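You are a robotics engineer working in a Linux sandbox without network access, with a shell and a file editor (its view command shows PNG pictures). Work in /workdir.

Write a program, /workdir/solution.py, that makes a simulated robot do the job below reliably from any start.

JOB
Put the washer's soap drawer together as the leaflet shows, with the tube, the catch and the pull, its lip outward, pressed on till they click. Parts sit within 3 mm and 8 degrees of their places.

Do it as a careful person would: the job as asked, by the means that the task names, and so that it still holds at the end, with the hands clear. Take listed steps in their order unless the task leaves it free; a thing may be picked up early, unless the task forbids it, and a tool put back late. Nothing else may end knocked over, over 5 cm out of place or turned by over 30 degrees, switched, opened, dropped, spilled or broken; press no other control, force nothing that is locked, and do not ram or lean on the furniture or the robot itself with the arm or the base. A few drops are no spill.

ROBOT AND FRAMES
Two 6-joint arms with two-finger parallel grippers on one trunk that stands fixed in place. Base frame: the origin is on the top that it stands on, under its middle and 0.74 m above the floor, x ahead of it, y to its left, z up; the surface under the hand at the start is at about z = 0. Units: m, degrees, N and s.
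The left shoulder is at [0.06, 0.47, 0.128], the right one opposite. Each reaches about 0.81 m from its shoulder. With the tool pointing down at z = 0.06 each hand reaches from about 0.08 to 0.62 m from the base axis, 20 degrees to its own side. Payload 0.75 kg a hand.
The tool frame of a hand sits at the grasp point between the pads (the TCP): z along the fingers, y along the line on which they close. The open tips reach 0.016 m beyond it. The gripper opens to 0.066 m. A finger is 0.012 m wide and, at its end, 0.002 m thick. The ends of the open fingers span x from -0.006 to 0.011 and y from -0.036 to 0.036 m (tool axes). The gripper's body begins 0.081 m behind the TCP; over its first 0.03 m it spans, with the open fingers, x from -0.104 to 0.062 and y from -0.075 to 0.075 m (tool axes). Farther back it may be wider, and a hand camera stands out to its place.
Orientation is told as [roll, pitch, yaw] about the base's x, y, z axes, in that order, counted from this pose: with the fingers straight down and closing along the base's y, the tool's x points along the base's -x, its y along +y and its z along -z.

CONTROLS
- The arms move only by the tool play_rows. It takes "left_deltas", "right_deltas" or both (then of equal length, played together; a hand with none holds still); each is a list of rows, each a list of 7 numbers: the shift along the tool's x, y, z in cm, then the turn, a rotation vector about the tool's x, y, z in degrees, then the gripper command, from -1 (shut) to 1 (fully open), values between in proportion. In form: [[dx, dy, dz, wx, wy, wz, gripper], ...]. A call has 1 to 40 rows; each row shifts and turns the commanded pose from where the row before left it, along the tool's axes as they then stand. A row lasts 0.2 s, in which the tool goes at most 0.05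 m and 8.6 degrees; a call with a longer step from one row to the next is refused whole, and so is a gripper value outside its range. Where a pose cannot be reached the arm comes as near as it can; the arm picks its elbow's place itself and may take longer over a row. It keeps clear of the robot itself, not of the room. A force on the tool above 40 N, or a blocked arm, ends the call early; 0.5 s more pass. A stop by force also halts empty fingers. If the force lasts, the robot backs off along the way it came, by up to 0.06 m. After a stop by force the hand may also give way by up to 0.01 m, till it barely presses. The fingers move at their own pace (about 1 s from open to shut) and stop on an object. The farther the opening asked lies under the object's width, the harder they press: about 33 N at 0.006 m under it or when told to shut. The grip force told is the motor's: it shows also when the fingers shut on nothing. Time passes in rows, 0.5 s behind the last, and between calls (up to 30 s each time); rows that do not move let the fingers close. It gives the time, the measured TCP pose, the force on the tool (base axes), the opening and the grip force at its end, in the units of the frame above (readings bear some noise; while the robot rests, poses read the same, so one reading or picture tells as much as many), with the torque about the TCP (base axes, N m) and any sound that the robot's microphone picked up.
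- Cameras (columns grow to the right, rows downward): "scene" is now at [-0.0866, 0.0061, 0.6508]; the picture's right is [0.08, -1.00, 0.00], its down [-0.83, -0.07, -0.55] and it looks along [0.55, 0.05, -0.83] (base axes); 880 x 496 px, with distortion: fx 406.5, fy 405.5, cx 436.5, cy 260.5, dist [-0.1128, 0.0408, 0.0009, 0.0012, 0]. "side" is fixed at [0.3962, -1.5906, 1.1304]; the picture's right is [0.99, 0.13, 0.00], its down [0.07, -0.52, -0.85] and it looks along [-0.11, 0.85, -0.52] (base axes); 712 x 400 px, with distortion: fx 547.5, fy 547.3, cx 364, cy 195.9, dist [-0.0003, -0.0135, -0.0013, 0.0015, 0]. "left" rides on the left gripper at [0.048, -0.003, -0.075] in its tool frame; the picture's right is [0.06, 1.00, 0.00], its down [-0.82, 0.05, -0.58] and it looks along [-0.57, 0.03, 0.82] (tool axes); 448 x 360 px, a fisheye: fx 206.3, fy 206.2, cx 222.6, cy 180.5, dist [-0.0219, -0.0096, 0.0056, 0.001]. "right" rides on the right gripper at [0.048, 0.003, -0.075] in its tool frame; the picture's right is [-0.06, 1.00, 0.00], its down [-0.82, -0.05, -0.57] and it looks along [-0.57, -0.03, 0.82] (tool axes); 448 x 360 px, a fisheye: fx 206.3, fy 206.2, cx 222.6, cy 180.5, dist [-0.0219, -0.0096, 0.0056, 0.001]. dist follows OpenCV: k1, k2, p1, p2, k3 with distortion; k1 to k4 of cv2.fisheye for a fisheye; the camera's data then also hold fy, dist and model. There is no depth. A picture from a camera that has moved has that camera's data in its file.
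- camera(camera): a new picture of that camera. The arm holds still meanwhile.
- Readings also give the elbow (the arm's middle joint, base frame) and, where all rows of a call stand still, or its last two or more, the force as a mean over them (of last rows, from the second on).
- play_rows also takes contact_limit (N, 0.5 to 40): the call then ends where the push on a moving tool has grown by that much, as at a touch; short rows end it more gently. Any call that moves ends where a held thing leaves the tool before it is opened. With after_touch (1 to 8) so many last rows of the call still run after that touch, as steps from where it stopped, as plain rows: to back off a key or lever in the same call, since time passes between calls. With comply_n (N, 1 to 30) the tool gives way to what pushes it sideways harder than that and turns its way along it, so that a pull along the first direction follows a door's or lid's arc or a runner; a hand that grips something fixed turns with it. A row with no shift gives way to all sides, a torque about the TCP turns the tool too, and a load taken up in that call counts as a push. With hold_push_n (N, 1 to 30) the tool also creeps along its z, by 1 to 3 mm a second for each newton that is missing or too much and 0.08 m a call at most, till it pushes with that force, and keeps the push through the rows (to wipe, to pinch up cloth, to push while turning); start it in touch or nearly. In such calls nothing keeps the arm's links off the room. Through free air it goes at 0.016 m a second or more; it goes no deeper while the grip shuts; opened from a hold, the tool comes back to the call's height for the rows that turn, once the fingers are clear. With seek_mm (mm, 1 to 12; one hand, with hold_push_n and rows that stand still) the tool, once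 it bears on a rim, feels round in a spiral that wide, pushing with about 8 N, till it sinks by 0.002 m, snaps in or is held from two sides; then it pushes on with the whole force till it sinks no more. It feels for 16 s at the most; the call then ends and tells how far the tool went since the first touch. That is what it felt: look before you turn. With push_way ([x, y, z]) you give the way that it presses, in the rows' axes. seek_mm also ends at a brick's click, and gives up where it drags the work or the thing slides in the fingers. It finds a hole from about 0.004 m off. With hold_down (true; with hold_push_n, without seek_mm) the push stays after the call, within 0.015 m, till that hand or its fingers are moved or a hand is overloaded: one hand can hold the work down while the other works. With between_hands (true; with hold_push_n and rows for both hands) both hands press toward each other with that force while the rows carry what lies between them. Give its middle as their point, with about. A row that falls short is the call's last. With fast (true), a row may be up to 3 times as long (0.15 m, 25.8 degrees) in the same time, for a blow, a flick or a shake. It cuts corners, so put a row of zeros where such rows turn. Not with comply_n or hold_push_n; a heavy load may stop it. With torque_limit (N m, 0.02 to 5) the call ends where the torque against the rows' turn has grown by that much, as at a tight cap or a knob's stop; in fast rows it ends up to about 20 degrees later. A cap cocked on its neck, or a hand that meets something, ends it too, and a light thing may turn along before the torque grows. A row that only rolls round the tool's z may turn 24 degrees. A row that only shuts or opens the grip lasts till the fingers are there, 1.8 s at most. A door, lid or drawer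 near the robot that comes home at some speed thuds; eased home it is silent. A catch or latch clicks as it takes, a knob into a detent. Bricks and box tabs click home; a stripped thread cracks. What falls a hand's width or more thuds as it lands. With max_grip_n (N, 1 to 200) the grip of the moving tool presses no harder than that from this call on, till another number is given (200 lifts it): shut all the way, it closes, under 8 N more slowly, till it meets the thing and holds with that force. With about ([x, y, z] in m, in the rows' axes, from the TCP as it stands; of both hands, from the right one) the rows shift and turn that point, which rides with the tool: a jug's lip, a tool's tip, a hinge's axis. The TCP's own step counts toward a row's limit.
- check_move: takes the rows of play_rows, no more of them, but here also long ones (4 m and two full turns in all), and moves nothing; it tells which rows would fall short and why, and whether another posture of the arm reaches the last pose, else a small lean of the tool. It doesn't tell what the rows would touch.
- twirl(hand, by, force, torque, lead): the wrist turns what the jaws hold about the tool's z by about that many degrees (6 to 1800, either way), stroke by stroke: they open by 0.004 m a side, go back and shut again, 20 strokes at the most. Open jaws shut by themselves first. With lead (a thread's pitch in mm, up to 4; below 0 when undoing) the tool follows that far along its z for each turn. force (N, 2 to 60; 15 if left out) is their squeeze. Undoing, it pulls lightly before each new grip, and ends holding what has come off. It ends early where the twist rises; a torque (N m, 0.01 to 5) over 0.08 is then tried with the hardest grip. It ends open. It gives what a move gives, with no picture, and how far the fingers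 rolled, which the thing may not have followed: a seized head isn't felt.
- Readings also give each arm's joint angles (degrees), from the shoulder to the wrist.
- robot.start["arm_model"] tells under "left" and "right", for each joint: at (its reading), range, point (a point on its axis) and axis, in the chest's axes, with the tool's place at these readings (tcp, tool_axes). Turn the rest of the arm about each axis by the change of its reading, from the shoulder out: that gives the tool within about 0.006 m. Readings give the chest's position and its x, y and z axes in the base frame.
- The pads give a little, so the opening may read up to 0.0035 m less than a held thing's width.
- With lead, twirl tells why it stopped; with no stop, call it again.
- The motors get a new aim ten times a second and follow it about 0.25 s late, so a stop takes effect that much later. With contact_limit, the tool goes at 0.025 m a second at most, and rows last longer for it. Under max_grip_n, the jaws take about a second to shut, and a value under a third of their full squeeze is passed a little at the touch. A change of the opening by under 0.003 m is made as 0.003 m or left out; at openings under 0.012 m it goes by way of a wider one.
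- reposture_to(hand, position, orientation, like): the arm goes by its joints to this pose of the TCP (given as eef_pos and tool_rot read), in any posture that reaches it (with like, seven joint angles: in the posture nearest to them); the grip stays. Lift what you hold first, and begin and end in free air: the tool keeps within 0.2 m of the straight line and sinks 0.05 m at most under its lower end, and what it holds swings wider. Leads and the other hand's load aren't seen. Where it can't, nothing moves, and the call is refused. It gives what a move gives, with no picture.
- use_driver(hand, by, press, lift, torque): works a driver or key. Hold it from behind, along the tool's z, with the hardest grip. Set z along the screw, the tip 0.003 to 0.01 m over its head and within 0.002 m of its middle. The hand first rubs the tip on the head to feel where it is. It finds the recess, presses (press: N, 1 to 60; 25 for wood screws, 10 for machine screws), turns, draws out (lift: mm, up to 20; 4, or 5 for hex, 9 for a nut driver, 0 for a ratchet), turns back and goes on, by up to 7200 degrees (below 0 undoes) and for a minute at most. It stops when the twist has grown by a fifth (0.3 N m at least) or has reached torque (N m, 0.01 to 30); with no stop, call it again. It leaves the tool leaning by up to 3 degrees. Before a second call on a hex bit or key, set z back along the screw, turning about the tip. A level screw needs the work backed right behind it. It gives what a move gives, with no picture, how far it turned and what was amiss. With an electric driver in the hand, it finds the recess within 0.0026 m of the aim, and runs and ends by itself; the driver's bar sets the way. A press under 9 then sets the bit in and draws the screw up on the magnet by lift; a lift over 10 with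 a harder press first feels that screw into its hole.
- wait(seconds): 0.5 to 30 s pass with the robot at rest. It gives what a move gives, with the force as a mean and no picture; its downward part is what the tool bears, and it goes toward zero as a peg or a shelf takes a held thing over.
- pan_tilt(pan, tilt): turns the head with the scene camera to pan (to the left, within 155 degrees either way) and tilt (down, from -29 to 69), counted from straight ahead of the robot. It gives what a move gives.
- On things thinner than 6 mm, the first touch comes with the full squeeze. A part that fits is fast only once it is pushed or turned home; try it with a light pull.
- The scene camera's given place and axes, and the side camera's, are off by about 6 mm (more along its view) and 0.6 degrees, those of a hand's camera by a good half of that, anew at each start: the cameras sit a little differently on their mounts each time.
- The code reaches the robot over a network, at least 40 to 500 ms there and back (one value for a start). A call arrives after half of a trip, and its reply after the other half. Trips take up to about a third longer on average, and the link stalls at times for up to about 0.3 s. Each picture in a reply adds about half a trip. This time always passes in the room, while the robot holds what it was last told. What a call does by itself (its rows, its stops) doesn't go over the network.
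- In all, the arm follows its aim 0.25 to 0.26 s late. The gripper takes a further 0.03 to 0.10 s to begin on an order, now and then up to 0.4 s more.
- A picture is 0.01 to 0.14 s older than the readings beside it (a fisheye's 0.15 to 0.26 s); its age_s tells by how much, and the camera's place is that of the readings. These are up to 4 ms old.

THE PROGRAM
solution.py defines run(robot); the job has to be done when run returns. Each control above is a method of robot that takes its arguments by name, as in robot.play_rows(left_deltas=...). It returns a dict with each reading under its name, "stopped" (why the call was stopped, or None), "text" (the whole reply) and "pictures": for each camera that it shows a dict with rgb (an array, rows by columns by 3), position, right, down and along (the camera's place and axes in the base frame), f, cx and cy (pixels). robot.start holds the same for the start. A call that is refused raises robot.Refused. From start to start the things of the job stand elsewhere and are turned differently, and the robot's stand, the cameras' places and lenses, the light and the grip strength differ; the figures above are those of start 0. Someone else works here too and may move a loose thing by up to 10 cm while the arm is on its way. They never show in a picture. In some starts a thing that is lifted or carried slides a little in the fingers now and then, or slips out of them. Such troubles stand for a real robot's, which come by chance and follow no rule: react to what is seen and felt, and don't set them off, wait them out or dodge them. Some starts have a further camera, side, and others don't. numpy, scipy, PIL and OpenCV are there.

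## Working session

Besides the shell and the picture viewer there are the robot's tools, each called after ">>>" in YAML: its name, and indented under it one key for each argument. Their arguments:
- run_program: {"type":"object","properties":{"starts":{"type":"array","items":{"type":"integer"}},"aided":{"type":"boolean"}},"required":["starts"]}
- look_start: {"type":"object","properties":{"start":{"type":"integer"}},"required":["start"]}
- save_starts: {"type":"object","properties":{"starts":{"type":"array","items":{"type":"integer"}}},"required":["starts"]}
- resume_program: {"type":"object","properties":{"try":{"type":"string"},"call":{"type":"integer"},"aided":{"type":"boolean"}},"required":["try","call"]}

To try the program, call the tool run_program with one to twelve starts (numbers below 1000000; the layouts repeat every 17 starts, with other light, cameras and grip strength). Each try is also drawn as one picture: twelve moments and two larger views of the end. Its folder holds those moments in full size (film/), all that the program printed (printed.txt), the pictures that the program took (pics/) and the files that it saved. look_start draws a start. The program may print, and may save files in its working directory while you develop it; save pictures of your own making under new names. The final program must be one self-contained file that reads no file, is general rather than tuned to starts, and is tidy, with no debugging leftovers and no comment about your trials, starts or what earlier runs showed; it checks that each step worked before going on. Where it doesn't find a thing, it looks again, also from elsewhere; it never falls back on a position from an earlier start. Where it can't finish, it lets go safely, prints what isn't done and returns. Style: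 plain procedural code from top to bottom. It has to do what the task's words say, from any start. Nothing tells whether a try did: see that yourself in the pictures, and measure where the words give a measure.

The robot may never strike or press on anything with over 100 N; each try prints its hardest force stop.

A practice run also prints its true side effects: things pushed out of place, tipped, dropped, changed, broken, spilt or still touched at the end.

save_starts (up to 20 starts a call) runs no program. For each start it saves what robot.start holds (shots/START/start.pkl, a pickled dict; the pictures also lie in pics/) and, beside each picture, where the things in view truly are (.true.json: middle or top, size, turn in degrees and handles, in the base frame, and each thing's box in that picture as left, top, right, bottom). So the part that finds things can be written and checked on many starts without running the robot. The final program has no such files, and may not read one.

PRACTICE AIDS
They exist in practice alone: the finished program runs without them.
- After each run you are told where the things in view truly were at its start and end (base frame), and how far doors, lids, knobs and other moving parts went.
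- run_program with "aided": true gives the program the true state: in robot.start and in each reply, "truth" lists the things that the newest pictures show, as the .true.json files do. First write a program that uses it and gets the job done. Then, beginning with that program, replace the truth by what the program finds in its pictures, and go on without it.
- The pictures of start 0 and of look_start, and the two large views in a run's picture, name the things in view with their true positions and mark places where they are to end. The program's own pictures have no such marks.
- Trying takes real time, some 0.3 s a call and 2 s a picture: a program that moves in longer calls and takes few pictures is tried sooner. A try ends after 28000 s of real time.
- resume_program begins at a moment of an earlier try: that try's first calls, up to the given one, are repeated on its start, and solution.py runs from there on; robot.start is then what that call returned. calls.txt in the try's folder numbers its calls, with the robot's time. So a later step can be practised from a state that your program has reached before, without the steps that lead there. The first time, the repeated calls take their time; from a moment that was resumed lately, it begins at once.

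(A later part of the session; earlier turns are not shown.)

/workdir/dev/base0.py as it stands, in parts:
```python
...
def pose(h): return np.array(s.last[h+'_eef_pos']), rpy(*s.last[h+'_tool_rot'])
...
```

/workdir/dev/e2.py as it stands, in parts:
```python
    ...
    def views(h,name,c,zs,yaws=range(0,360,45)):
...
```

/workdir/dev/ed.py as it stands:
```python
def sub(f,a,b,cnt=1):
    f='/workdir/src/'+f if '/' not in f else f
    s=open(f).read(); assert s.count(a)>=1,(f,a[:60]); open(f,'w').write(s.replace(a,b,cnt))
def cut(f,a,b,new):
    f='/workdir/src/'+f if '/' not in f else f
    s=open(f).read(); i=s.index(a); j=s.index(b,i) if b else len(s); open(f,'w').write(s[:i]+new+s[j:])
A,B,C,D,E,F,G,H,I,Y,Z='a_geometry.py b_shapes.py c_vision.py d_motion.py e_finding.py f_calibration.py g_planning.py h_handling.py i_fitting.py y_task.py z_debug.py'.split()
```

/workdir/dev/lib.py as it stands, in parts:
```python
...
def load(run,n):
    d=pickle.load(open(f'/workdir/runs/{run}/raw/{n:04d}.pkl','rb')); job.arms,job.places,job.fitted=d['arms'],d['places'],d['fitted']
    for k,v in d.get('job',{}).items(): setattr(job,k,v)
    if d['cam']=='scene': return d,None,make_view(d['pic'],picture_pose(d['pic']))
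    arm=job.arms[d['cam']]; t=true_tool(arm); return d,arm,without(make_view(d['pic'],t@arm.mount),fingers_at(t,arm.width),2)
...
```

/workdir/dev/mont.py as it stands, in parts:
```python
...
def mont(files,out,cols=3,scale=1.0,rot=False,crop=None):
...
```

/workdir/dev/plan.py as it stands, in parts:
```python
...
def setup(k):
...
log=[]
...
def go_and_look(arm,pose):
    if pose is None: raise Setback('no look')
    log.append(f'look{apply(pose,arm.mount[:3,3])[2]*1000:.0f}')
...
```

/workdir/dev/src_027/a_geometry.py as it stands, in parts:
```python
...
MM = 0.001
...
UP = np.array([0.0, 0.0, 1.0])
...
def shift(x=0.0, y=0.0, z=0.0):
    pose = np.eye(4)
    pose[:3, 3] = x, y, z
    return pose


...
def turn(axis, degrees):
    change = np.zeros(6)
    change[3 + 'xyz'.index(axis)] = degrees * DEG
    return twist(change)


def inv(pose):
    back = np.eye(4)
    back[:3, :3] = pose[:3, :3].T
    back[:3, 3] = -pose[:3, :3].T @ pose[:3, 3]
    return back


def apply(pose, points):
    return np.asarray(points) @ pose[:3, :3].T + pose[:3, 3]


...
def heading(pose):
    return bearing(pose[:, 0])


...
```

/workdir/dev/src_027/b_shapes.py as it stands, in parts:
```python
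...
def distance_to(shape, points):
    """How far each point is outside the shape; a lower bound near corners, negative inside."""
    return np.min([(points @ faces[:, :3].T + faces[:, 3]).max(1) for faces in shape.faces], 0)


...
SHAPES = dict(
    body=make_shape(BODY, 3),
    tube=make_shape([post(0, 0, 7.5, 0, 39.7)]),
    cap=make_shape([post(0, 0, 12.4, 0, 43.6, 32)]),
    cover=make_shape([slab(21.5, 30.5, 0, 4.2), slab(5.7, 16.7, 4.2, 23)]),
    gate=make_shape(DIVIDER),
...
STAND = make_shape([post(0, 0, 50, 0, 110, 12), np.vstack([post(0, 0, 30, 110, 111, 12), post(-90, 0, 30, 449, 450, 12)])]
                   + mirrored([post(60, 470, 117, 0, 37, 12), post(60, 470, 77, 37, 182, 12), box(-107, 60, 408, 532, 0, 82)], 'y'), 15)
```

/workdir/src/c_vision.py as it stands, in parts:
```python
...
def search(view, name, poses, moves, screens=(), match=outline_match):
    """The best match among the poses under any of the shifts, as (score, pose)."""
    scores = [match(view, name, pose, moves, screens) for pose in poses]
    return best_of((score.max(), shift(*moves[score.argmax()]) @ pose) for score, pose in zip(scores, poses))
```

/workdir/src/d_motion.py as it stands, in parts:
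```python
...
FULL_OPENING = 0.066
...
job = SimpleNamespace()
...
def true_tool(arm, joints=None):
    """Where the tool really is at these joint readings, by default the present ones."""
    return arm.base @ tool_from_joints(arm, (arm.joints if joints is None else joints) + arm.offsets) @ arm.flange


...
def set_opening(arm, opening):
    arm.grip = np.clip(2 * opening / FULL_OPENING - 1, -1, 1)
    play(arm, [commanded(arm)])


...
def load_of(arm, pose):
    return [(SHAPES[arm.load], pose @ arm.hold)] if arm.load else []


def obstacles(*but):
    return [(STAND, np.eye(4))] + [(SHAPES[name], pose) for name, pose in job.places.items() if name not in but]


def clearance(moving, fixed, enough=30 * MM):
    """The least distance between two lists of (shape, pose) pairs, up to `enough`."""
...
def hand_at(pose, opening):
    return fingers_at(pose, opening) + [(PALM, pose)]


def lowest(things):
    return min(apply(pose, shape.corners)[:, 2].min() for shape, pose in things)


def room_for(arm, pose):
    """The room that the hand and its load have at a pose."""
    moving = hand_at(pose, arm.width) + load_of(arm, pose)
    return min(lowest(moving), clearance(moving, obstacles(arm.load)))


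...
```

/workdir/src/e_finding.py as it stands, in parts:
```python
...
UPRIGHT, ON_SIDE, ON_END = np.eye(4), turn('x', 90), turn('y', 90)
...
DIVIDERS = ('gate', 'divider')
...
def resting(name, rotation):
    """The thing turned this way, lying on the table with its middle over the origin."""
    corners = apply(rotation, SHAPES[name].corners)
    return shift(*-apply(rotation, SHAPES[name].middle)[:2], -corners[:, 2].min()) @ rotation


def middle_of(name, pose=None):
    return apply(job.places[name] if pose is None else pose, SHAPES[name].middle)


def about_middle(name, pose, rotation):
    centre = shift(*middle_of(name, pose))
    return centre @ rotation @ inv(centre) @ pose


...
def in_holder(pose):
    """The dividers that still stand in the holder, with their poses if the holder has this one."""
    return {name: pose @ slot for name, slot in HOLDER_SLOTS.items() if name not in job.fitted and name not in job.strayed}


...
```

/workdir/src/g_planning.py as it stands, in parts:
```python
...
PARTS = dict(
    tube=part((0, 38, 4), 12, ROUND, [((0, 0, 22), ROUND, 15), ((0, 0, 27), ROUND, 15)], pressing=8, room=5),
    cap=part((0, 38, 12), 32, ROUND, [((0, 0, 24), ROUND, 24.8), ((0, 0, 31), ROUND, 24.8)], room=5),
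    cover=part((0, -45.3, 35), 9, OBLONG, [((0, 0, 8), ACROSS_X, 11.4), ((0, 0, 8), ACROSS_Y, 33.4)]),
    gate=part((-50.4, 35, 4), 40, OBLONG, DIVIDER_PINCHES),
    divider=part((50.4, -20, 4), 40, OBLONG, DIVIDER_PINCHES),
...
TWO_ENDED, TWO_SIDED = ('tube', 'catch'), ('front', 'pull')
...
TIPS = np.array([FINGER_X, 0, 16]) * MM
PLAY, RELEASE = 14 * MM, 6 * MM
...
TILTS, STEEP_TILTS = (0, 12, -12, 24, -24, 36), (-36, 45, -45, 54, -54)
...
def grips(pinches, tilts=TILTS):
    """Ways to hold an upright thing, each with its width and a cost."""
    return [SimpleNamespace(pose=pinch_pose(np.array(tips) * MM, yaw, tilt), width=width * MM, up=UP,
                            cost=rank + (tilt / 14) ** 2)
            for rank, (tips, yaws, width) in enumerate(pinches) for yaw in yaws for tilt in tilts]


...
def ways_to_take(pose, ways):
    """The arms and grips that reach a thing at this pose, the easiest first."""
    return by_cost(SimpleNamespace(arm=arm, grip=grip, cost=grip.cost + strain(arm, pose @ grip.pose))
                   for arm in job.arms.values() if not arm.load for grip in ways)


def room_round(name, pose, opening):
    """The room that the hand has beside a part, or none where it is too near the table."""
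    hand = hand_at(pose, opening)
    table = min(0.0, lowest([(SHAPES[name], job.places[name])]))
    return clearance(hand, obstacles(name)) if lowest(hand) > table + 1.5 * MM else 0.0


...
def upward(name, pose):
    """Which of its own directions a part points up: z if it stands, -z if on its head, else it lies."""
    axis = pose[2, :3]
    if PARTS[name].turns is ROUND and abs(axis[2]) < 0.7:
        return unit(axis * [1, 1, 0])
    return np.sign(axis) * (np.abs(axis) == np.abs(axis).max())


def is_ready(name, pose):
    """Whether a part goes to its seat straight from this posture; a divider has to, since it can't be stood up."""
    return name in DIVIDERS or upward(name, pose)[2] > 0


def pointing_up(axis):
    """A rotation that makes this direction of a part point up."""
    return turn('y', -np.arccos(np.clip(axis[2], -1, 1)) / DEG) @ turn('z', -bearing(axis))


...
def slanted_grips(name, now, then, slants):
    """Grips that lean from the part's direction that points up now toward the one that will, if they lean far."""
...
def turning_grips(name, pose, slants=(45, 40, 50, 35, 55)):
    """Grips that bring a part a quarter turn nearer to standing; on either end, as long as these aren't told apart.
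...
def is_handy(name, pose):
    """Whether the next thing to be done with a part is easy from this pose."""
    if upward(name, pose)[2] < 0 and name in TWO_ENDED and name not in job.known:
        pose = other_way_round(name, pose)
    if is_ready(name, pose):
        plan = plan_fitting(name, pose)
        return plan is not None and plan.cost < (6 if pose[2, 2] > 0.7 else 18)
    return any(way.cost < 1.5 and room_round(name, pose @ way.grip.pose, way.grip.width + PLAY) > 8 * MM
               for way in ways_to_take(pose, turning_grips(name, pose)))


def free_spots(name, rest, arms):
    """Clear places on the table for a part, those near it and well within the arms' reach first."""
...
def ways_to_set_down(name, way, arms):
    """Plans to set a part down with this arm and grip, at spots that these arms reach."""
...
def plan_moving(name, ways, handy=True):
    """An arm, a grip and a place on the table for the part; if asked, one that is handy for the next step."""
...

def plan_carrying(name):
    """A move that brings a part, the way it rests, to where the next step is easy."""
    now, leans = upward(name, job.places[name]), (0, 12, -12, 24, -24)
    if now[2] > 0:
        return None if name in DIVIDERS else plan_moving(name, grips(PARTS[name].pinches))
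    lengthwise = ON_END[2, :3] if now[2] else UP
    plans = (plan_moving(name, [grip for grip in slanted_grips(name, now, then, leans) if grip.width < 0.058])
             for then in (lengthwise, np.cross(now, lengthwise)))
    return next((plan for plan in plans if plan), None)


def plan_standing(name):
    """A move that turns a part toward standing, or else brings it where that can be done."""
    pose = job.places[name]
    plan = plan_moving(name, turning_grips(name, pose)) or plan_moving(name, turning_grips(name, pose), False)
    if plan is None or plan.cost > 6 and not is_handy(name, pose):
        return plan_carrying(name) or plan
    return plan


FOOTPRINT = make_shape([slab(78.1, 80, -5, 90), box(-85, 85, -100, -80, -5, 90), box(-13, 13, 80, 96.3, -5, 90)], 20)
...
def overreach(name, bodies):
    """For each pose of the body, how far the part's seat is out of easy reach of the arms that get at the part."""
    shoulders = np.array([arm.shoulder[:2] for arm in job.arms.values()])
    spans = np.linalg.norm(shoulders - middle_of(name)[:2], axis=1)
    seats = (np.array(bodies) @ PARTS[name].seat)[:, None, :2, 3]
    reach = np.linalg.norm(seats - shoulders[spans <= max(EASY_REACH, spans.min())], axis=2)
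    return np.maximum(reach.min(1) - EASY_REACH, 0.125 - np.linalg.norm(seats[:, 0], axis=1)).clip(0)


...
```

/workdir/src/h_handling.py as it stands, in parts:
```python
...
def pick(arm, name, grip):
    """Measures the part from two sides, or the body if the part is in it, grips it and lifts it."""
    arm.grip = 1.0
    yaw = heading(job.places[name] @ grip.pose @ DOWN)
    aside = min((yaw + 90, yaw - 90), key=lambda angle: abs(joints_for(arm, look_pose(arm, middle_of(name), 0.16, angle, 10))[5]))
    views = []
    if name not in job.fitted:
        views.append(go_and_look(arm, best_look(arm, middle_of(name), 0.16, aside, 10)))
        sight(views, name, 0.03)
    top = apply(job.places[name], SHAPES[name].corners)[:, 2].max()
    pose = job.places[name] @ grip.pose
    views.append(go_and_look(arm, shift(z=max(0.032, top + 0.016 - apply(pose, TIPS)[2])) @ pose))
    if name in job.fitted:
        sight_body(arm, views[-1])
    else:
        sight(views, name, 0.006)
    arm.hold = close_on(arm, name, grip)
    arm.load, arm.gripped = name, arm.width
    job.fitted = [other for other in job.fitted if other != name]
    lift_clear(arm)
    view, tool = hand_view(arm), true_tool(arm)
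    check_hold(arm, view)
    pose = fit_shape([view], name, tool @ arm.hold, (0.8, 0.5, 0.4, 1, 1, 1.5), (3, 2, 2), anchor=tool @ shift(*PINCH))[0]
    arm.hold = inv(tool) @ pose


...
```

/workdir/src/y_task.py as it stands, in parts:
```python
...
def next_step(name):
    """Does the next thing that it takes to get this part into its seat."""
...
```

View /workdir/pics/m.png

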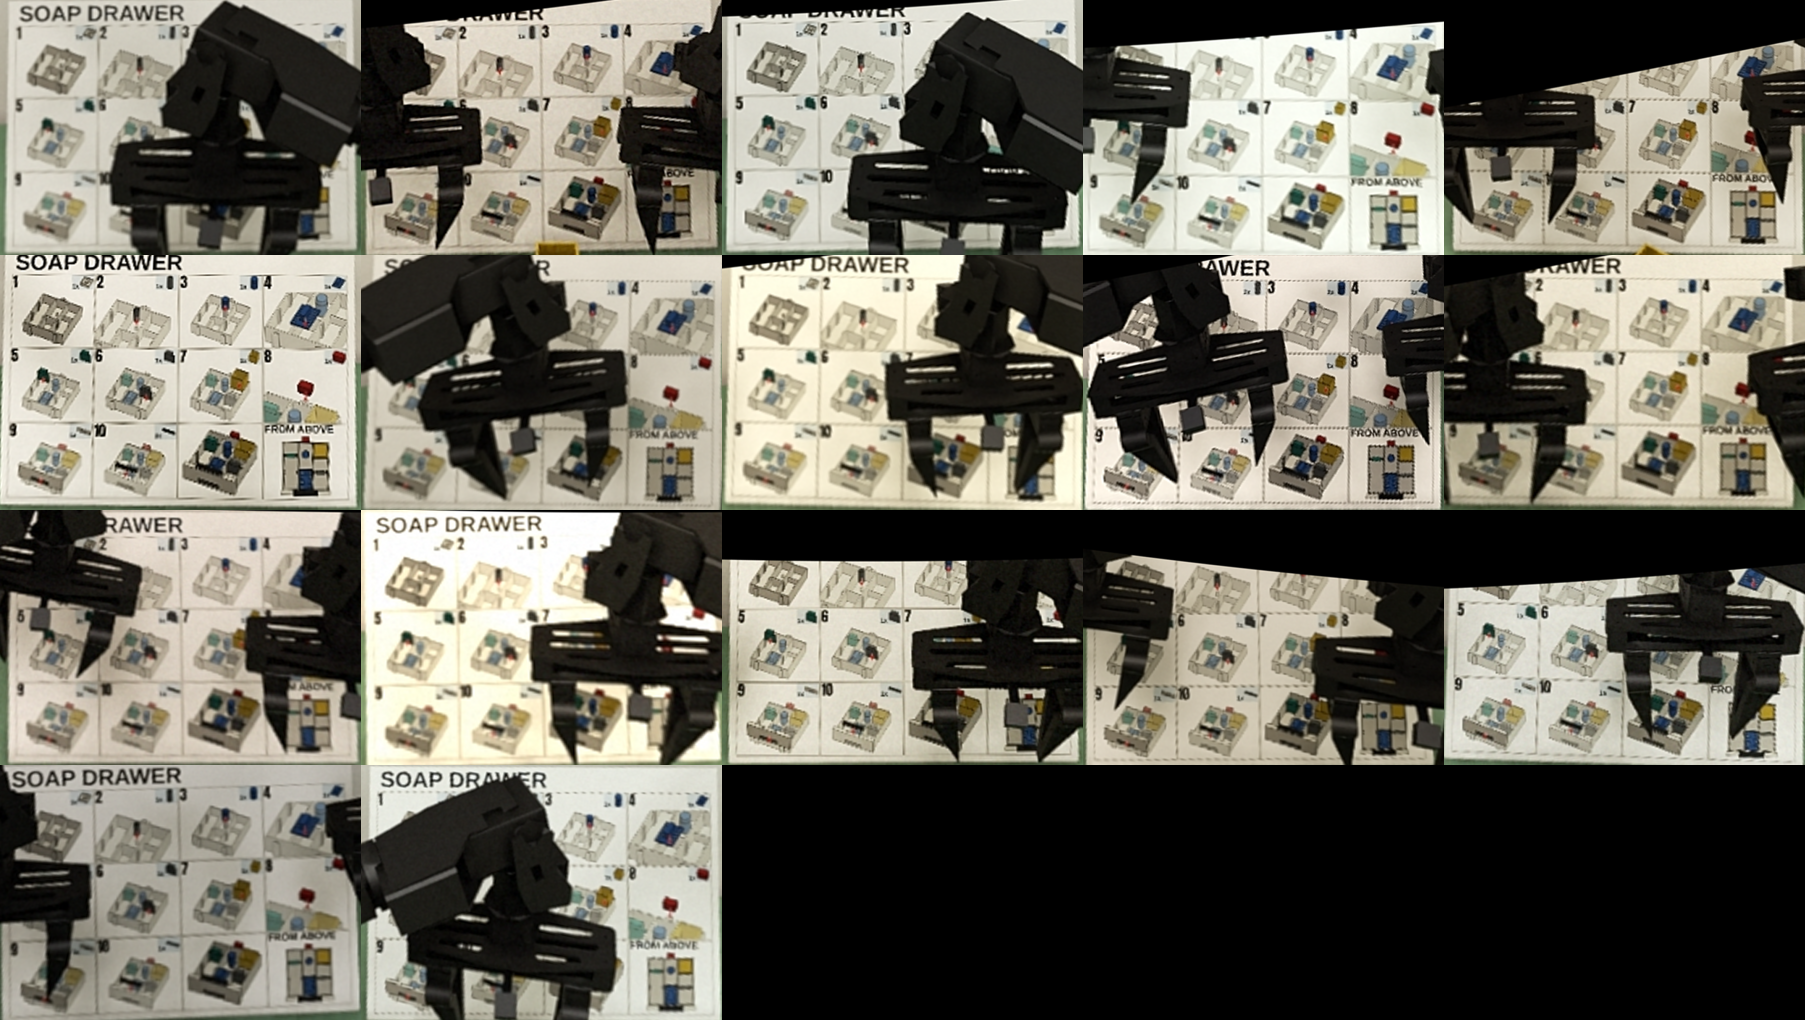

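```bash
cd /workdir && cat > dev/margins.py <<'E'
import re,glob,sys,collections,numpy as np
for f in sorted(glob.glob(f'runs/{sys.argv[1]}*/notes.txt'),key=lambda f:int(re.search(r'start(\d+)',f)[1])):
    t=open(f).read(); out=[]; cur=None; P=collections.Counter(); F=0
    for l in t.split('\n'):
        m=re.search(r'CHECKPOINT \d+ (\w+)',l)
        if m: cur=m[1]
        if re.search(r'\] peck ',l): P[cur]+=1
        m=re.search(r'\] press [\d.]+ .*\[([^\]]*)\]$',l)
        if m: F=max(F,float(m[1].split()[2]))
    ends=[f"{m[1][0]}{float(m[2]):.2f}" for m in re.finditer(r'END (tube|catch) ([\d.]+)',t)]+[f"f{float(m[1]):.2f}" for m in re.finditer(r'END front \S+ ([\d.]+)',t)]
    pl=[np.array(m[1].split(),float) for m in re.finditer(r'END pull \[([^\]]*)\]',t)]
    rooms=[float(m[1]) for m in re.finditer(r'travel .* room (-?[\d.]+)',t)]
    print(f[9:-10],{k:v for k,v in P.items() if v>1},'top',re.findall(r'PRESS ON TOP (\w+)',t),'hold',t.count('HOLD CHANGED'),'sync',t.count('RESYNC'),'wont',t.count('WONT'),*ends,'p%.2f'%abs(pl[-1][0]-pl[-1][1]) if pl else '','F%.0f'%F,'room%.0f'%min(rooms),'slides',t.count('SLIDE'))
E
python dev/margins.py 031; grep -h "REPLY" runs/031*/notes.txt | sed 's/^\[[^]]*\] //; s/[0-9.]\+/N/g' | sort | uniq -c | sort -rn | cut -c1-220 | head
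```

```text
start85 {'tube': 2} top [] hold 4 sync 1 wont 0 t1.08 c0.63 f0.99 p0.45 F18 room12 slides 2
start86 {} top [] hold 3 sync 1 wont 0 t0.60 c0.68 f1.06 p0.33 F20 room5 slides 0
start87 {} top [] hold 0 sync 1 wont 0 t0.55 c0.65 f0.93 p0.45 F19 room2 slides 2
start88 {} top [] hold 0 sync 0 wont 0 t0.56 c0.63 f0.03 p0.24 F21 room12 slides 1
start89 {} top [] hold 2 sync 1 wont 0 t0.43 c0.66 f0.03 p0.27 F17 room12 slides 1
start90 {} top [] hold 1 sync 1 wont 0 t0.98 c0.14 f0.01 p0.25 F23 room11 slides 1
start91 {} top [] hold 1 sync 0 wont 0 t1.03 c0.66 f0.05 p0.25 F18 room13 slides 3
start92 {} top [] hold 4 sync 1 wont 0 t0.97 c0.15 f1.07 p0.13 F24 room13 slides 2
start93 {} top [] hold 1 sync 1 wont 0 t0.95 c0.68 f0.04 p0.22 F19 room-1 slides 1
start94 {} top ['catch'] hold 2 sync 1 wont 0 t0.64 c0.67 f0.05 p0.14 F29 room13 slides 3
start95 {} top [] hold 4 sync 0 wont 0 t0.88 c0.14 f0.93 p0.17 F18 room4 slides 3
start96 {} top [] hold 1 sync 0 wont 0 t0.63 c0.66 f0.03 p0.24 F22 room13 slides 1
     36 REPLY play_rows ['heard: snap']
      1 REPLY play_rows ['stopped in row N (right hand): the held thing left the tool; the commanded pose is now the measured one']
```

```bash
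cd /workdir && for s in 93 87 95 86; do grep -B2 -A1 -E "travel .* room (-[0-9.]+|[0-5]\.[0-9]+) " runs/031_start$s/notes.txt | sed 's/  */ /g' | cut -c1-150; echo; done; grep -h "HOLD CHANGED" -B1 runs/031*/notes.txt | grep "] hold" | sed 's/  */ /g' | cut -c1-110
```

```text
[415 677s] locate catch [ 0.07 0.06 -0.09] [ 374.42 -168.41 6.92] 72.40 [0.73 0.96] 1.00
[415 677s] shown 88 sight catch 0.88
[415 677s] travel right [ 392.7 -174.18 51.56] room -0.67 -2.67 0 19
[417 682s] locate catch [ 0.01 0.18 -0.72] [ 374.44 -168.25 6.21] 71.86 [0.7 0.95 0.82 0.85] 0.91

[107 260s] CHECKPOINT 107 tube
[107 260s] PLAN tube right 0.94 0.73 270 [ 60.49 52.61 52.17 7.72 66.26 -39.34]
[107 260s] travel right [ 211.99 -123.11 102.62] room 1.60 0.33 0 24
[109 268s] locate tube [-0.03 0.4 0.01] [ 208.69 -117.99 0.01] -155.44 [0.65 0.66] 0.94

[82 199s] CHECKPOINT 82 tube
[82 199s] MOVE tube left 2.16 [0.18 0.1 0.01] [-52.55 29.55 108.34 -67.66 50.19 -56.59] [-54.58 27.32 114.63 -78.22 41.38 124.93]
[82 199s] travel left [174.16 78.52 102.69] room 4.34 -0.24 0 10
[84 205s] locate tube [ 0.16 -0.27 0.05] [170.58 76.99 39.75] 138.72 [0.54 0.63] 0.93

[107 239s] CHECKPOINT 107 tube
[107 239s] PLAN tube left 0.43 0.00 240 [-75.02 52.93 51.43 1.95 76.69 90.91]
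[107 239s] travel left [213.51 157. 105.91] room 5.08 0.21 0 7
[109 243s] locate tube [-0.55 -0.1 -0.04] [211.76 159.09 -0.04] 98.29 [0.55 0.66] 0.76

[268 515s] hold cover [ 0.27 0.02 -0.73 0.04 3.91 0.13] 32.90 0.93 0.45 0.67
[496 881s] hold catch [ 0.43 -0.16 1.25 0.03 7.97 0.19] 25.10 0.74 0.46 0.84
[498 888s] hold catch [ 0.36 0.12 1.3 0.04 -5.87 0.16] 25.10 0.90 0.93 0.37
[524 930s] hold catch [ 0.68 0.11 -2.25 0.07 2.28 -0.32] 25.10 0.84 0.93 0.70
[72 174s] hold tube [-0.36 0.12 1.46 -0.03 3.4 -0.46] 14.70 0.99 0.84 0.56
[96 218s] hold tube [ 0.82 0.1 2.42 -0.15 1.07 0.02] 14.70 1.00 0.75 0.33
[469 816s] hold front [ 1.55 0. -0.41 -0.1 -0.99 -0.25] 12.60 0.96 0.89 0.97
[69 187s] hold tube [ 0.55 -0.13 2.17 0.03 -0.67 0.68] 14.50 0.81 0.75 0.51
[384 759s] hold catch [-1.15 0.16 2.2 -0.08 2.15 -0. ] 25.10 0.83 0.36 1.00
[122 255s] hold tube [ 0.87 -0.15 2.31 0.4 1.1 0.04] 14.40 1.00 0.71 0.61
[509 967s] hold catch [-0.11 -0.03 -6.23 -0.13 0.15 0.68] 24.90 0.59 0.99 0.75
[138 298s] hold tube [-0.27 -0.07 -0.21 0. -3.13 -0.45] 14.60 0.86 0.86 0.98
[140 304s] hold tube [-0.16 0.06 1.8 0.43 5.44 -0.14] 14.60 0.98 0.35 0.51
[332 634s] hold divider [ 0.17 0.04 -5.63 0.2 1.37 0.48] 10.80 0.73 0.84 0.78
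[395 738s] hold cup [-0.04 -0. -2.28 -0.09 0.19 -0.01] 45.60 0.98 0.99 0.71
[535 875s] hold front [-1.57 -0.26 2.57 0.06 1.34 0.45] 12.70 0.81 0.84 0.81
[388 719s] hold catch [ 1. -0.14 3.43 0.08 1.31 0.09] 25.00 0.96 0.96 0.48
[390 726s] hold catch [ 0.21 0.01 0.02 -0.02 -3.43 0.03] 25.00 1.00 0.58 0.94
[95 224s] hold tube [ 0.8 -0.09 2.62 0.3 0.32 0.04] 14.80 0.96 0.67 0.79
[266 531s] hold cover [-1.6 0.06 0.53 -0.72 -0.17 -0.08] 11.00 0.87 0.87 0.76
[573 1098s] hold catch [ 0.72 0.19 -1.48 0.18 3.78 -0.28] 25.20 0.96 0.84 0.48
[673 1286s] hold pull [-0.41 0.05 -2.26 0.16 -0.48 -0.46] 18.60 0.99 0.99 0.98
[383 690s] hold catch [ 0.78 -0.01 -0.7 -0.03 3.73 -0.01] 25.20 0.90 0.92 0.65
```

```bash
cd /workdir && cat > dev/t.py <<'E'
exec(open('/workdir/dev/lib.py').read())
for run,n in (('031_start93',417),):
    d,arm,v=load(run,n); t=true_tool(arm)
    for k,(sh,T) in zip(('f-','f+','palm'),hand_at(t,arm.width)):
        print(k,{o:round(clearance([(sh,T)],[(SHAPES[o],p)])/MM,1) for o,p in job.places.items() if clearance([(sh,T)],[(SHAPES[o],p)])<0.02}, lowest([(sh,T)]), clearance([(sh,T)],[(STAND,np.eye(4))]))
for run,n in (('031_start87',107),('031_start95',82)):
    vars(job).update(pickle.load(open(f'runs/{run}/ck/{n:04d}.pkl','rb')))
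    for arm in job.arms.values():
      t=true_tool(arm)
      for k,(sh,T) in zip(('f-','f+','palm'),hand_at(t,arm.width)):
        r={o:round(clearance([(sh,T)],[(SHAPES[o],p)])/MM,1) for o,p in job.places.items() if clearance([(sh,T)],[(SHAPES[o],p)])<0.02}
        if r: print(run,k,r,arm.width,apply(t,TIPS)/MM,middle_of('tube')/MM,t[:3,2])
E
python dev/t.py | sed 's/np.float64//g'
```

```text
f- {'leaflet': (-1.9), 'catch': (19.9)} 0.034497145432100265 0.03
f+ {'catch': (16.6)} 0.03420761274198505 0.03
palm {'leaflet': (2.9)} 0.0526087574810559 0.03
031_start87 f- {'body': (2.3)} 0.0656 [173.1  -93.39  18.74] [ 208.72 -118.39   19.85] [ 0.01  0.   -1.  ]
031_start95 f+ {'body': (1.8)} 0.0658 [175.2   33.17  18.27] [170.42  77.26  19.85] [ 0. -0. -1.]
```

```bash
cd /workdir && cat > dev/e.py <<'E'
import sys; sys.path.insert(0,'dev')
from ed import *
sub(D,"""    \"\"\"The room that the hand and its load have at a pose.\"\"\"
    moving = hand_at(pose, arm.width) + load_of(arm, pose)
""","""    \"\"\"The room that the hand and its load have at a pose, with the fingers as wide as they are or are told to be.\"\"\"
    moving = hand_at(pose, max(arm.width, (arm.grip + 1) / 2 * FULL_OPENING)) + load_of(arm, pose)
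""")
sub(H,"""    views.append(go_and_look(arm, shift(z=max(0.032, top + 0.016 - apply(pose, TIPS)[2])) @ pose))
""","""    above = shift(z=max(0.032, top + 0.016 - apply(pose, TIPS)[2])) @ pose
    if room_for(arm, above) < 8 * MM:
        set_opening(arm, grip.width + PLAY)
    views.append(go_and_look(arm, above))
""")
E
python dev/e.py; sed -n 40,60p dev/plan.py; cat > dev/t.py <<'E'
exec(open('/workdir/dev/plan.py').read().split("if __name__")[0])
import collections
P=collections.defaultdict(list)
for k in range(17):
    setup(k)
    for n in ('body','holder','front','pull','tube','cap','cover','cup','catch'):
        me=[(SHAPES[n],job.places[n])]
        P[n].append([*middle_of(n)[:2],clearance(me,obstacles(n,'gate','divider','leaflet')[1:],0.2),clearance(me,[(STAND,np.eye(4))],0.3),clearance(me,[(SHAPES['leaflet'],job.places['leaflet'])],0.4),min(np.linalg.norm(middle_of(n)[:2]-a.shoulder[:2]) for a in job.arms.values())])
for n,v in P.items(): v=np.array(v)*1000; print(n,v.min(0).round(),v.max(0).round())
E
python dev/t.py
```

```text
            if not todo: break
            next_step(todo[0])
    except Setback as e: log.append(f'FAIL {todo[0]} {e}')
    print(k,f'{time.time()-t:.0f}s',' '.join(log),flush=True)
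body [154. -81.  20.  16.  47. 422.] [367.  77.  63. 208. 184. 513.]
holder [275.  39.  20. 126.  34. 339.] [381. 272. 101. 237. 157. 498.]
front [ 59.  90.  19.  30. 149. 230.] [256. 292. 101. 158. 377. 386.]
pull [-21.  69.  19.  20.  28. 180.] [441. 441. 125. 232. 400. 446.]
tube [ 106. -282.   17.   33.   38.  268.] [426.  77.  66. 300. 340. 566.]
cap [  43. -376.   19.   42.   98.  237.] [379.   0. 200. 300. 400. 548.]
cover [  40. -360.   15.   38.   32.  197.] [407.  13.  95. 261. 400. 485.]
cup [  74. -321.   15.   29.   25.  216.] [454.  -6. 171. 300. 368. 593.]
catch [  40. -486.   24.   36.   36.  182.] [470. -56. 122. 296. 400. 538.]
```

```bash
cd /workdir && cat > dev/plan3.py <<'E'
exec(open('/workdir/dev/plan.py').read().split("if __name__")[0])
from multiprocessing import Pool
import copy
L=[]
for k in range(17): setup(k); L.append(dict(job.places))
def rand(seed):
    r=np.random.default_rng(seed)
    while True:
        k=r.integers(17); setup(k); B=L[k]; job.places={'leaflet':B['leaflet']}
        for n in ('body','holder','front','pull','cup','cap','cover','tube','catch'):
            for _ in range(200):
                src=(B if n in('body','holder') or r.random()<0.3 else L[r.integers(17)])[n]
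                j=0.02 if n in('body','holder') else 0.035
                T=shift(*r.uniform(-j,j,2))@about_middle(n,src,turn('z',r.uniform(-15,15)+(180*r.integers(2) if n=='front' else 0) if n in('holder','front') else r.uniform(0,360)))
                me=[(SHAPES[n],T)]; d=min(np.linalg.norm(middle_of(n,T)[:2]-a.shoulder[:2]) for a in job.arms.values())
                if clearance(me,obstacles()[1:])>0.017 and clearance(me,[(STAND,np.eye(4))])>0.018 and 0.175<d<0.6 and middle_of(n,T)[0]<0.48 and not (n!='body' and distance_to(FOOTPRINT,apply(inv(job.places['body']),[middle_of(n,T)]))[0]<0): break
            else: break
            job.places[n]=T
            if n=='holder': job.places.update(in_holder(T))
        else: return
def one(seed):
    rand(seed); log.clear(); t=time.time()
    try:
        for _ in range(60):
            todo=[n for n in PARTS if n not in job.done]
            if not todo: break
            next_step(todo[0])
        else: log.append(f'FAIL {todo[0]} loop')
    except Setback as e: log.append(f'FAIL {todo[0]} {e} at {(middle_of(todo[0])/MM).round()} body {(middle_of("body")/MM).round()[:2]} {heading(job.places["body"]):.0f}')
    return seed,time.time()-t,list(log)
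if __name__=='__main__':
    seeds=range(int(sys.argv[1]),int(sys.argv[2])) if len(sys.argv)==3 else map(int,sys.argv[1].split(','))
    n=0
    with Pool(2) as p:
        for s,t,lg in p.imap(one,seeds):
            n+=1
            if 'FAIL' in lg[-1] or len(sys.argv)==2: print(s,f'{t:.0f}s',' '.join(lg[-4:]),flush=True)
    print('n',n)
E
OMP_NUM_THREADS=1 OPENBLAS_NUM_THREADS=1 timeout 570 python dev/plan3.py 0 120 | cut -c1-220
```

```text
33 6s front:lg0s0/0| sides[39, 33] SLIDEl(5,0) FAIL pull no way at [89. 50.  7.] body [263.  -5.] 173
49 81s 0>0l0.0 0>0l0.0 0>0l0.0 FAIL tube loop
n 120
```

```bash
cd /workdir && OMP_NUM_THREADS=1 OPENBLAS_NUM_THREADS=1 timeout 575 python dev/plan3.py 120 400 | cut -c1-220
```

```text
175 0s FAIL tube no way at [87. 16.  8.] body [301.  50.] -79
192 7s front:lg0s0/0| sides[23, 39] SLIDEl(4,0) FAIL pull no way at [94. 58.  7.] body [268.   2.] 175
197 5s 0>1r1.4 catch:rg0s0/0| sides[117, 30] FAIL front no way at [91. 64. 32.] body [272. -26.] -98
251 8s front:lg0s0/0| sides[40, 40] SLIDEl(3,0) FAIL pull no way at [88. 44.  7.] body [281.  22.] -28
271 7s divider:lg2s0/0| cup:rg0s0/0| SLIDEr(7,0) FAIL catch no way at [ 74. -41.   8.] body [257. -77.] 16
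287 11s 0>1r1.1 catch:rg0s0/0| sides[30, 30] FAIL front no way at [152. 258.  32.] body [212. -14.] -78
```

```bash
cd /workdir && pgrep -fa plan3 | head -3; cat > dev/t.py <<'E'
exec(open('/workdir/dev/plan3.py').read().split("if __name__=='__main__':\n    seeds")[0])
def draw(name,text):
    im=np.full((300,420,3),255,np.uint8)
    for n,(sh,T) in list(zip(job.places,[(SHAPES[k],p) for k,p in job.places.items()]))+[('s',(STAND,np.eye(4)))]:
        for so in sh.solids:
            p=apply(T,so); u=np.c_[210-p[:,1]*420,270-p[:,0]*420].astype(np.int32)
            cv2.polylines(im,[cv2.convexHull(u)],True,(0,0,255) if n==name else (90,90,90),1)
    cv2.putText(im,text,(3,14),0,0.5,(255,0,0),1); return im
ims=[]
for s in map(int,sys.argv[1:]):
    if s==49: rand(s); name='tube'
    else: _,_,lg=one(s); name=lg[-1].split()[1]
    pose=job.places[name]; ims.append(draw(name,f'{s} {name}'))
    gs=grips(PARTS[name].pinches) if is_ready(name,pose) else turning_grips(name,pose)
    print(s,name,'stand',round(clearance([(SHAPES[name],pose)],[(STAND,np.eye(4))],1)/MM),[(w.arm.name[0],round(w.cost,1),round(room_round(name,pose@w.grip.pose,w.grip.width+PLAY)/MM,1)) for w in ways_to_take(pose,gs)[:5]])
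mont(ims,'/workdir/pics/m.png',4,1)
E
python dev/t.py 33 192 251 175 197 271 287 49 | sed 's/np.float64//g'
```

```text
33 pull stand 34 []
192 pull stand 48 []
251 pull stand 28 []
175 tube stand 19 [('l', (0.1), (-9.4)), ('l', (0.6), (-9.2)), ('l', (0.6), (-22.0)), ('l', (0.6), (-9.4)), ('r', (0.8), (-9.4))]
197 front stand 40 []
271 catch stand 21 []
287 front stand 31 [('l', (0.0), 30.0), ('l', (0.7), 30.0), ('l', (0.7), 30.0), ('l', (2.9), 30.0), ('l', (3.5), 30.0)]
49 tube stand 331 [('l', (0.0), (-1.4)), ('r', (0.2), 30.0), ('l', (0.5), (-3.6)), ('l', (0.5), (1.3)), ('l', (0.5), (-4.4))]
```

View /workdir/pics/m.png

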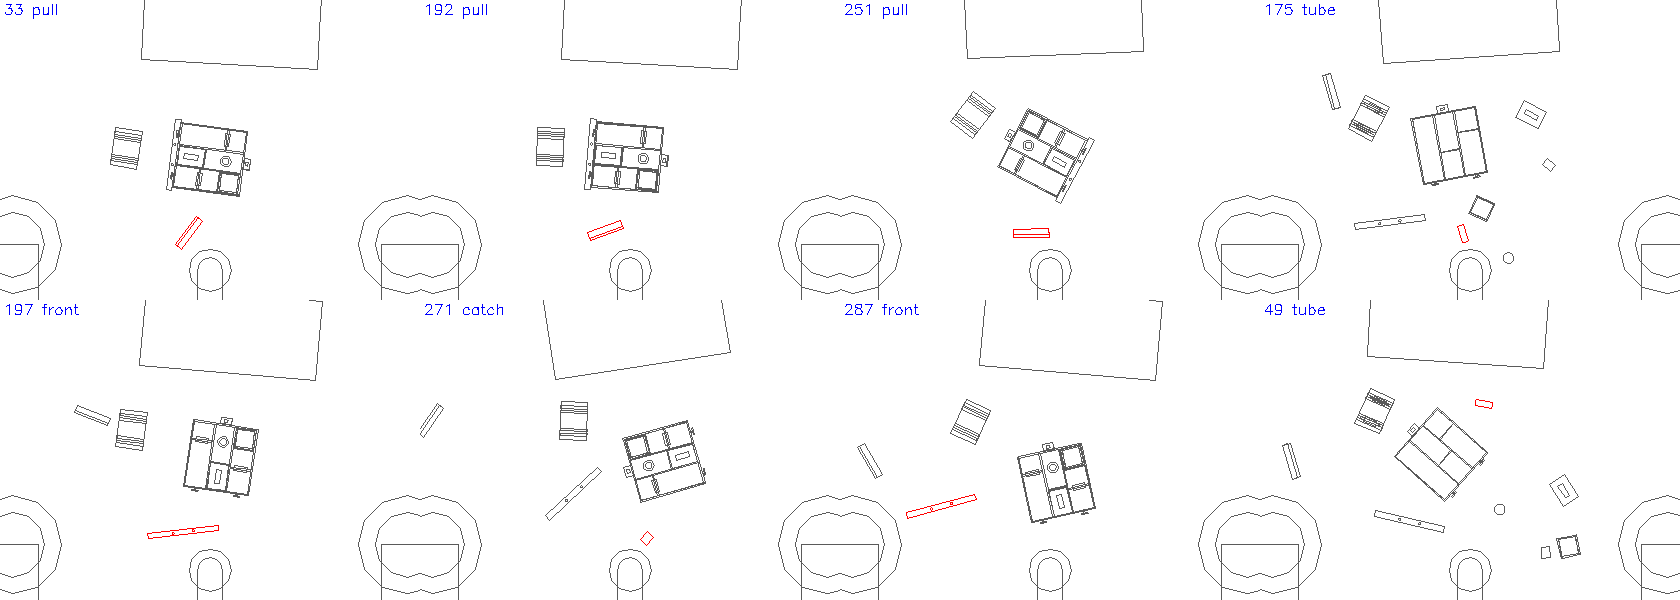

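```bash
cd /workdir && cat > dev/t2.py <<'E'
exec(open('/workdir/dev/plan3.py').read().split("if __name__=='__main__':\n    seeds")[0])
rand(49); name='tube'
for i in range(5):
    log.clear(); next_step(name); pose=job.places[name]
    print(log,(middle_of(name)/MM).round(),round(heading(pose)),upward(name,pose).round(1),is_handy(name,pose))
ws=[w for w in ways_to_take(pose,turning_grips(name,pose))[:24]]
print([(w.arm.name[0],round(w.cost,1),round(room_round(name,pose@w.grip.pose,w.grip.width+PLAY)/MM,1)) for w in ws])
for w in ws[:3]:
    rest=resting(name,pointing_up(w.grip.up))
    print([ (s[:2]/MM).round().tolist() for s in free_spots(name,rest,[w.arm])[:8]], len(list(ways_to_set_down(name,w,[w.arm]))))
E
python dev/t2.py | sed 's/np.float64//g' | cut -c1-400
```

```text
[] [395. -33.   8.] 171 [0. 1. 0.] True
['SLIDEl(4,45)'] [395. -33.   8.] 171 [0. 1. 0.] False
['0>0l3.1'] [230. 180.   8.] 90 [0. 1. 0.] True
['0>0l0.0'] [230. 180.   8.] 90 [0. 1. 0.] True
['0>0l0.0'] [230. 180.   8.] 90 [0. 1. 0.] True
[('l', (0.0), (-15.0)), ('l', (0.0), (6.5)), ('l', (0.5), (-10.5)), ('l', (0.5), (12.2)), ('l', (0.5), (-13.6)), ('l', (0.5), (-14.1)), ('l', (0.5), (-6.8)), ('l', (0.6), (2.5)), ('l', (1.0), (-3.2)), ('l', (1.0), (-11.6)), ('l', (1.0), (-11.8)), ('l', (1.2), (-7.4))]
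[[230.0, 180.0], [230.0, 220.0], [270.0, 180.0], [190.0, 180.0], [270.0, 240.0], [310.0, 160.0], [230.0, 260.0], [270.0, 280.0]] 2
[[230.0, 180.0], [230.0, 220.0], [270.0, 180.0], [190.0, 180.0], [270.0, 240.0], [310.0, 160.0], [230.0, 260.0], [270.0, 280.0]] 0
[[230.0, 180.0], [230.0, 220.0], [270.0, 180.0], [190.0, 180.0], [270.0, 240.0], [310.0, 160.0], [230.0, 260.0], [270.0, 280.0]] 9
```

```bash
cd /workdir && cat > dev/e.py <<'E'
import sys; sys.path.insert(0,'dev')
from ed import *
sub(G,"""    return any(way.cost < 1.5 and room_round(name, pose @ way.grip.pose, way.grip.width + PLAY) > 8 * MM
               for way""","""    return any(way.cost < 1.5 and room_round(name, pose @ way.grip.pose, way.grip.width + PLAY) > 8 * MM
               and any(ways_to_set_down(name, way, [way.arm]))
               for way""")
sub(G,"0.125 - np.linalg.norm(seats[:, 0], axis=1)","0.14 - np.linalg.norm(seats[:, 0], axis=1)")
cut(G,"def plan_carrying","def plan_standing",'''def plan_carrying(name):
    """A move that brings a part, the way it rests, to where the next step is easy; a long one may be held off its middle."""
    now, leans, pinches = upward(name, job.places[name]), TILTS + STEEP_TILTS, PARTS[name].pinches
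    if now[2] > 0:
        if name in TWO_SIDED:
            tips, yaws, width = pinches[0]
            offset = 0.7 * SHAPES[name].corners[:, 0].max() / MM
            pinches = [(np.add(tips, (x, 0, 0)), yaws, width) for x in (0, offset, -offset)]
        return None if name in DIVIDERS else plan_moving(name, grips(pinches, leans))
    lengthwise = ON_END[2, :3] if now[2] else UP
    plans = (plan_moving(name, [grip for grip in slanted_grips(name, now, then, leans) if grip.width < 0.058])
             for then in (lengthwise, np.cross(now, lengthwise)))
    return next((plan for plan in plans if plan), None)


''')
E
python dev/e.py; export OMP_NUM_THREADS=1 OPENBLAS_NUM_THREADS=1; timeout 500 python dev/plan3.py 33,192,251,175,197,271,287,49 | cut -c1-220
```

```text
33 6s sides[39, 33] SLIDEl(5,0) 1>1l7.2 pull:lg0s0/0|
192 6s front:lg0s0/0| sides[23, 39] 1>1l9.0 pull:lg0s0/0|
251 7s front:lg0s0/0| sides[40, 40] 1>1l9.2 pull:lg1s0/0|
175 0s FAIL tube no way at [87. 16.  8.] body [301.  50.] -79
197 5s 1>1l1.8 front:lg0s0/1| sides[13, 1] pull:lg0s0/0|
271 7s SLIDEl(6,45) front:lg1s0/0| sides[1, 1] pull:lg1s0/0|
287 6s 1>1l0.1 front:lg0s0/3| sides[1, 1] pull:lg0s0/1|
49 8s sides[30, 30] front:lg1s0/0| sides[1, 1] pull:lg0s0/0|
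n 8
```

```bash
cd /workdir && export OMP_NUM_THREADS=1 OPENBLAS_NUM_THREADS=1; (python dev/plan.py 0 1 2 3 4 5 6 7 8 > /tmp/p1.txt & python dev/plan.py 9 10 11 12 13 14 15 16 > /tmp/p2.txt; wait); cat /tmp/p1.txt /tmp/p2.txt | sed 's/sides\[[^]]*\] //g; s/look108 //g' | cut -c1-250; timeout 470 python dev/plan3.py 400 580 | cut -c1-220
```

```text
0 5s SLIDEl(3,15) 0>-1r3.7 -1>0r0.9 0>1r1.0 tube:rg0s0/0| cap:rg0s0/0| cover:lg2s3/0| gate:lg0s0/0| divider:lg0s0/0| SLIDEl(5,15) cup:rg0s0/0| 0>0r1.3 0>1r2.0 -1>0r2.0 0>1r1.0 catch:rg0s0/0| front:lg0s1/0| pull:lg0s0/0|
1 5s 0>0l0.4 0>-1l0.9 -1>0l0.9 0>1l1.3 tube:lg0s0/0| cap:rg0s0/0| cover:rg0s0/0| gate:lg0s0/0| divider:lg1s0/0| cup:rg3s0/0| 0>1r3.4 -1>0r1.6 0>1r1.0 catch:rg0s0/0| front:lg0s0/0| pull:lg0s0/0|
2 9s SLIDEl(7,15) 0>1r3.0 -1>0r1.0 0>1r1.1 tube:rg1s0/0| cap:rg1s0/0| cover:lg2s0/0| gate:lg0s0/0| divider:lg0s0/0| cup:rg0s0/0| SLIDEl(7,0) 0>1r1.1 -1>0r1.8 0>1r1.2 catch:rg0s0/0| front:lg0s0/3| pull:lg0s0/1|
3 6s 0>1r2.2 -1>0r1.0 0>1r1.3 tube:rg0s0/0| cap:rg0s0/0| cover:rg0s0/0| SLIDEr(8,15) gate:lg0s0/0| divider:lg0s0/0| cup:rg1s0/0| 0>1r1.0 -1>0r1.6 0>1r1.0 catch:rg0s0/0| SLIDEl(7,45) SLIDEl(2,15) front:lg0s0/1| pull:rg0s5/0|
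4 5s 0>1r2.0 -1>0r1.4 0>1r1.0 tube:rg0s0/0| cap:rg0s0/0| cover:rg0s0/0| gate:lg0s0/0| SLIDEr(9,45) divider:lg0s0/0| cup:rg0s0/0| 0>1r1.3 -1>0r1.7 0>1r1.1 catch:rg0s0/0| front:lg1s0/1| pull:lg0s1/1|
5 9s 0>-1r1.3 -1>0r1.2 0>1r1.1 SLIDEl(5,45) tube:rg0s0/0| cap:rg0s0/0| cover:rg0s0/0| SLIDEr(3,0) gate:rg1s0/0| divider:lg1s0/0| cup:rg1s0/1| 0>-1r2.3 -1>0r2.0 0>1r1.0 catch:rg0s0/0| front:lg1s0/0| pull:lg0s0/0|
6 6s SLIDEl(9,45) 0>-1r1.4 -1>0r0.9 0>1r1.5 tube:rg0s0/0| cap:rg0s0/0| cover:rg0s0/0| gate:lg1s0/0| divider:lg0s0/0| SLIDEl(8,0) cup:rg0s0/0| 0>1r0.9 -1>0r1.7 0>1r1.3 catch:rg0s0/0| SLIDEr(9,30) front:lg0s0/0| pull:lg0s0/0|
7 5s SLIDEl(8,15) 0>-1r1.5 -1>0r1.1 0>1r1.0 tube:rg0s0/0| cap:rg0s0/0| cover:rg0s0/0| gate:lg0s0/0| divider:lg0s0/0| SLIDEl(3,15) cup:rg0s0/0| 0>0r0.1 0>-1r2.4 -1>0r1.6 0>1r1.0 catch:rg1s0/0| front:lg0s0/0| pull:lg0s1/0|
8 4s 0>1r1.0 -1>0r1.5 0>1r1.0 tube:rg0s0/0| cap:rg0s0/0| cover:rg0s0/0| gate:lg0s0/0| divider:lg0s0/0| cup:rg1s0/0| 0>-1r2.0 -1>0r2.3 0>1r1.7 catch:rg0s0/0| SLIDEl(2,30) front:lg0s0/0| pull:lg1s0/0|
9 6s 0>1r1.4 -1>0r1.2 0>1r1.2 tube:rg0s0/0| cap:rg0s0/0| cover:rg1s0/0| SLIDEr(8,30) gate:lg1s0/0| divider:lg0s0/0| SLIDEl(5,15) cup:rg0s0/0| 0>1r1.8 -1>0r1.8 0>1r0.9 catch:rg0s0/0| SLIDEr(6,45) front:lg0s0/0| pull:lg0s0/0|
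10 9s 0>-1l2.2 -1>0l1.2 0>0l0.2 0>1l2.6 tube:lg0s0/0| cap:rg0s0/0| cover:rg0s0/0| gate:lg0s0/0| SLIDEr(9,0) divider:lg0s0/0| SLIDEl(5,45) cup:rg0s0/0| SLIDEl(3,30) 0>0r0.1 0>1r1.5 -1>0r1.8 0>1r1.0 catch:rg0s0/0| front:lg0s0/0| pull:lg3s0/2|
11 5s 0>1r1.3 -1>0r1.2 0>1r2.6 tube:rg0s0/0| cap:rg0s0/0| cover:rg0s0/0| gate:lg0s0/0| divider:lg1s0/0| cup:rg1s0/0| SLIDEl(3,45) 0>0r0.1 0>1r1.7 -1>0r1.8 0>1r1.4 catch:rg0s0/0| front:lg0s0/4| pull:lg0s0/3|
12 6s SLIDEl(5,45) 0>0r0.1 0>-1r1.1 -1>0r1.3 0>1r1.3 tube:rg0s0/0| cap:rg0s0/0| SLIDEl(8,15) cover:rg0s0/0| SLIDEr(6,15) gate:lg0s0/0| divider:lg0s0/0| cup:rg1s1/0| 0>-1r0.9 -1>0r1.6 0>1r1.1 catch:rg0s0/0| front:lg0s0/0| pull:lg0s0/0|
13 4s 0>-1r1.3 -1>0r1.4 0>1r1.2 tube:rg0s0/0| cap:rg0s0/0| cover:rg0s0/0| gate:lg0s0/0| divider:lg1s0/0| cup:rg0s0/0| 0>0l6.2 0>1l1.1 -1>0l1.9 0>1l1.1 catch:lg1s0/0| front:lg0s0/0| pull:lg0s0/0|
14 4s 0>-1r1.1 -1>0r1.1 0>1r0.9 tube:rg1s0/0| cap:rg1s0/0| SLIDEl(8,15) cover:rg0s0/0| gate:lg0s0/0| divider:lg0s0/0| cup:rg0s0/0| 0>-1r3.8 -1>0r1.9 0>1r1.2 catch:rg1s0/0| front:lg0s1/0| pull:lg0s0/0|
15 4s 0>-1r1.6 -1>0r1.1 0>1r0.9 tube:rg0s0/0| cap:rg3s1/1| cover:rg0s0/0| gate:lg1s0/0| divider:lg0s0/0| cup:rg0s0/1| 0>1r1.3 -1>0r1.6 0>1r1.1 catch:rg0s0/0| SLIDEl(3,45) 1>1l0.9 front:lg0s1/0| 1>1l0.1 pull:lg0s0/0|
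16 5s 0>-1r1.6 -1>0r1.5 0>1r1.1 tube:rg0s0/0| cap:rg0s0/0| cover:rg0s0/0| SLIDEr(5,0) gate:lg0s0/0| SLIDEr(2,30) divider:lg0s0/0| cup:rg0s0/0| 0>1r1.7 -1>0r1.7 0>1r0.9 catch:rg0s0/0| front:lg0s0/4| pull:lg0s0/0|
441 6s SLIDEl(5,15) cup:rg0s0/0| SLIDEr(2,30) FAIL catch no way at [ 70. -61.   8.] body [245. -18.] -91
510 1s SLIDEr(5,15) FAIL tube no way at [87. 15.  8.] body [231. -64.] 73
514 5s divider:lg0s0/0| cup:rg0s0/0| SLIDEr(5,15) FAIL catch no way at [120. -22.   8.] body [318. -33.] -113
517 0s FAIL tube no way at [ 81. -10.   8.] body [283. -43.] 37
```

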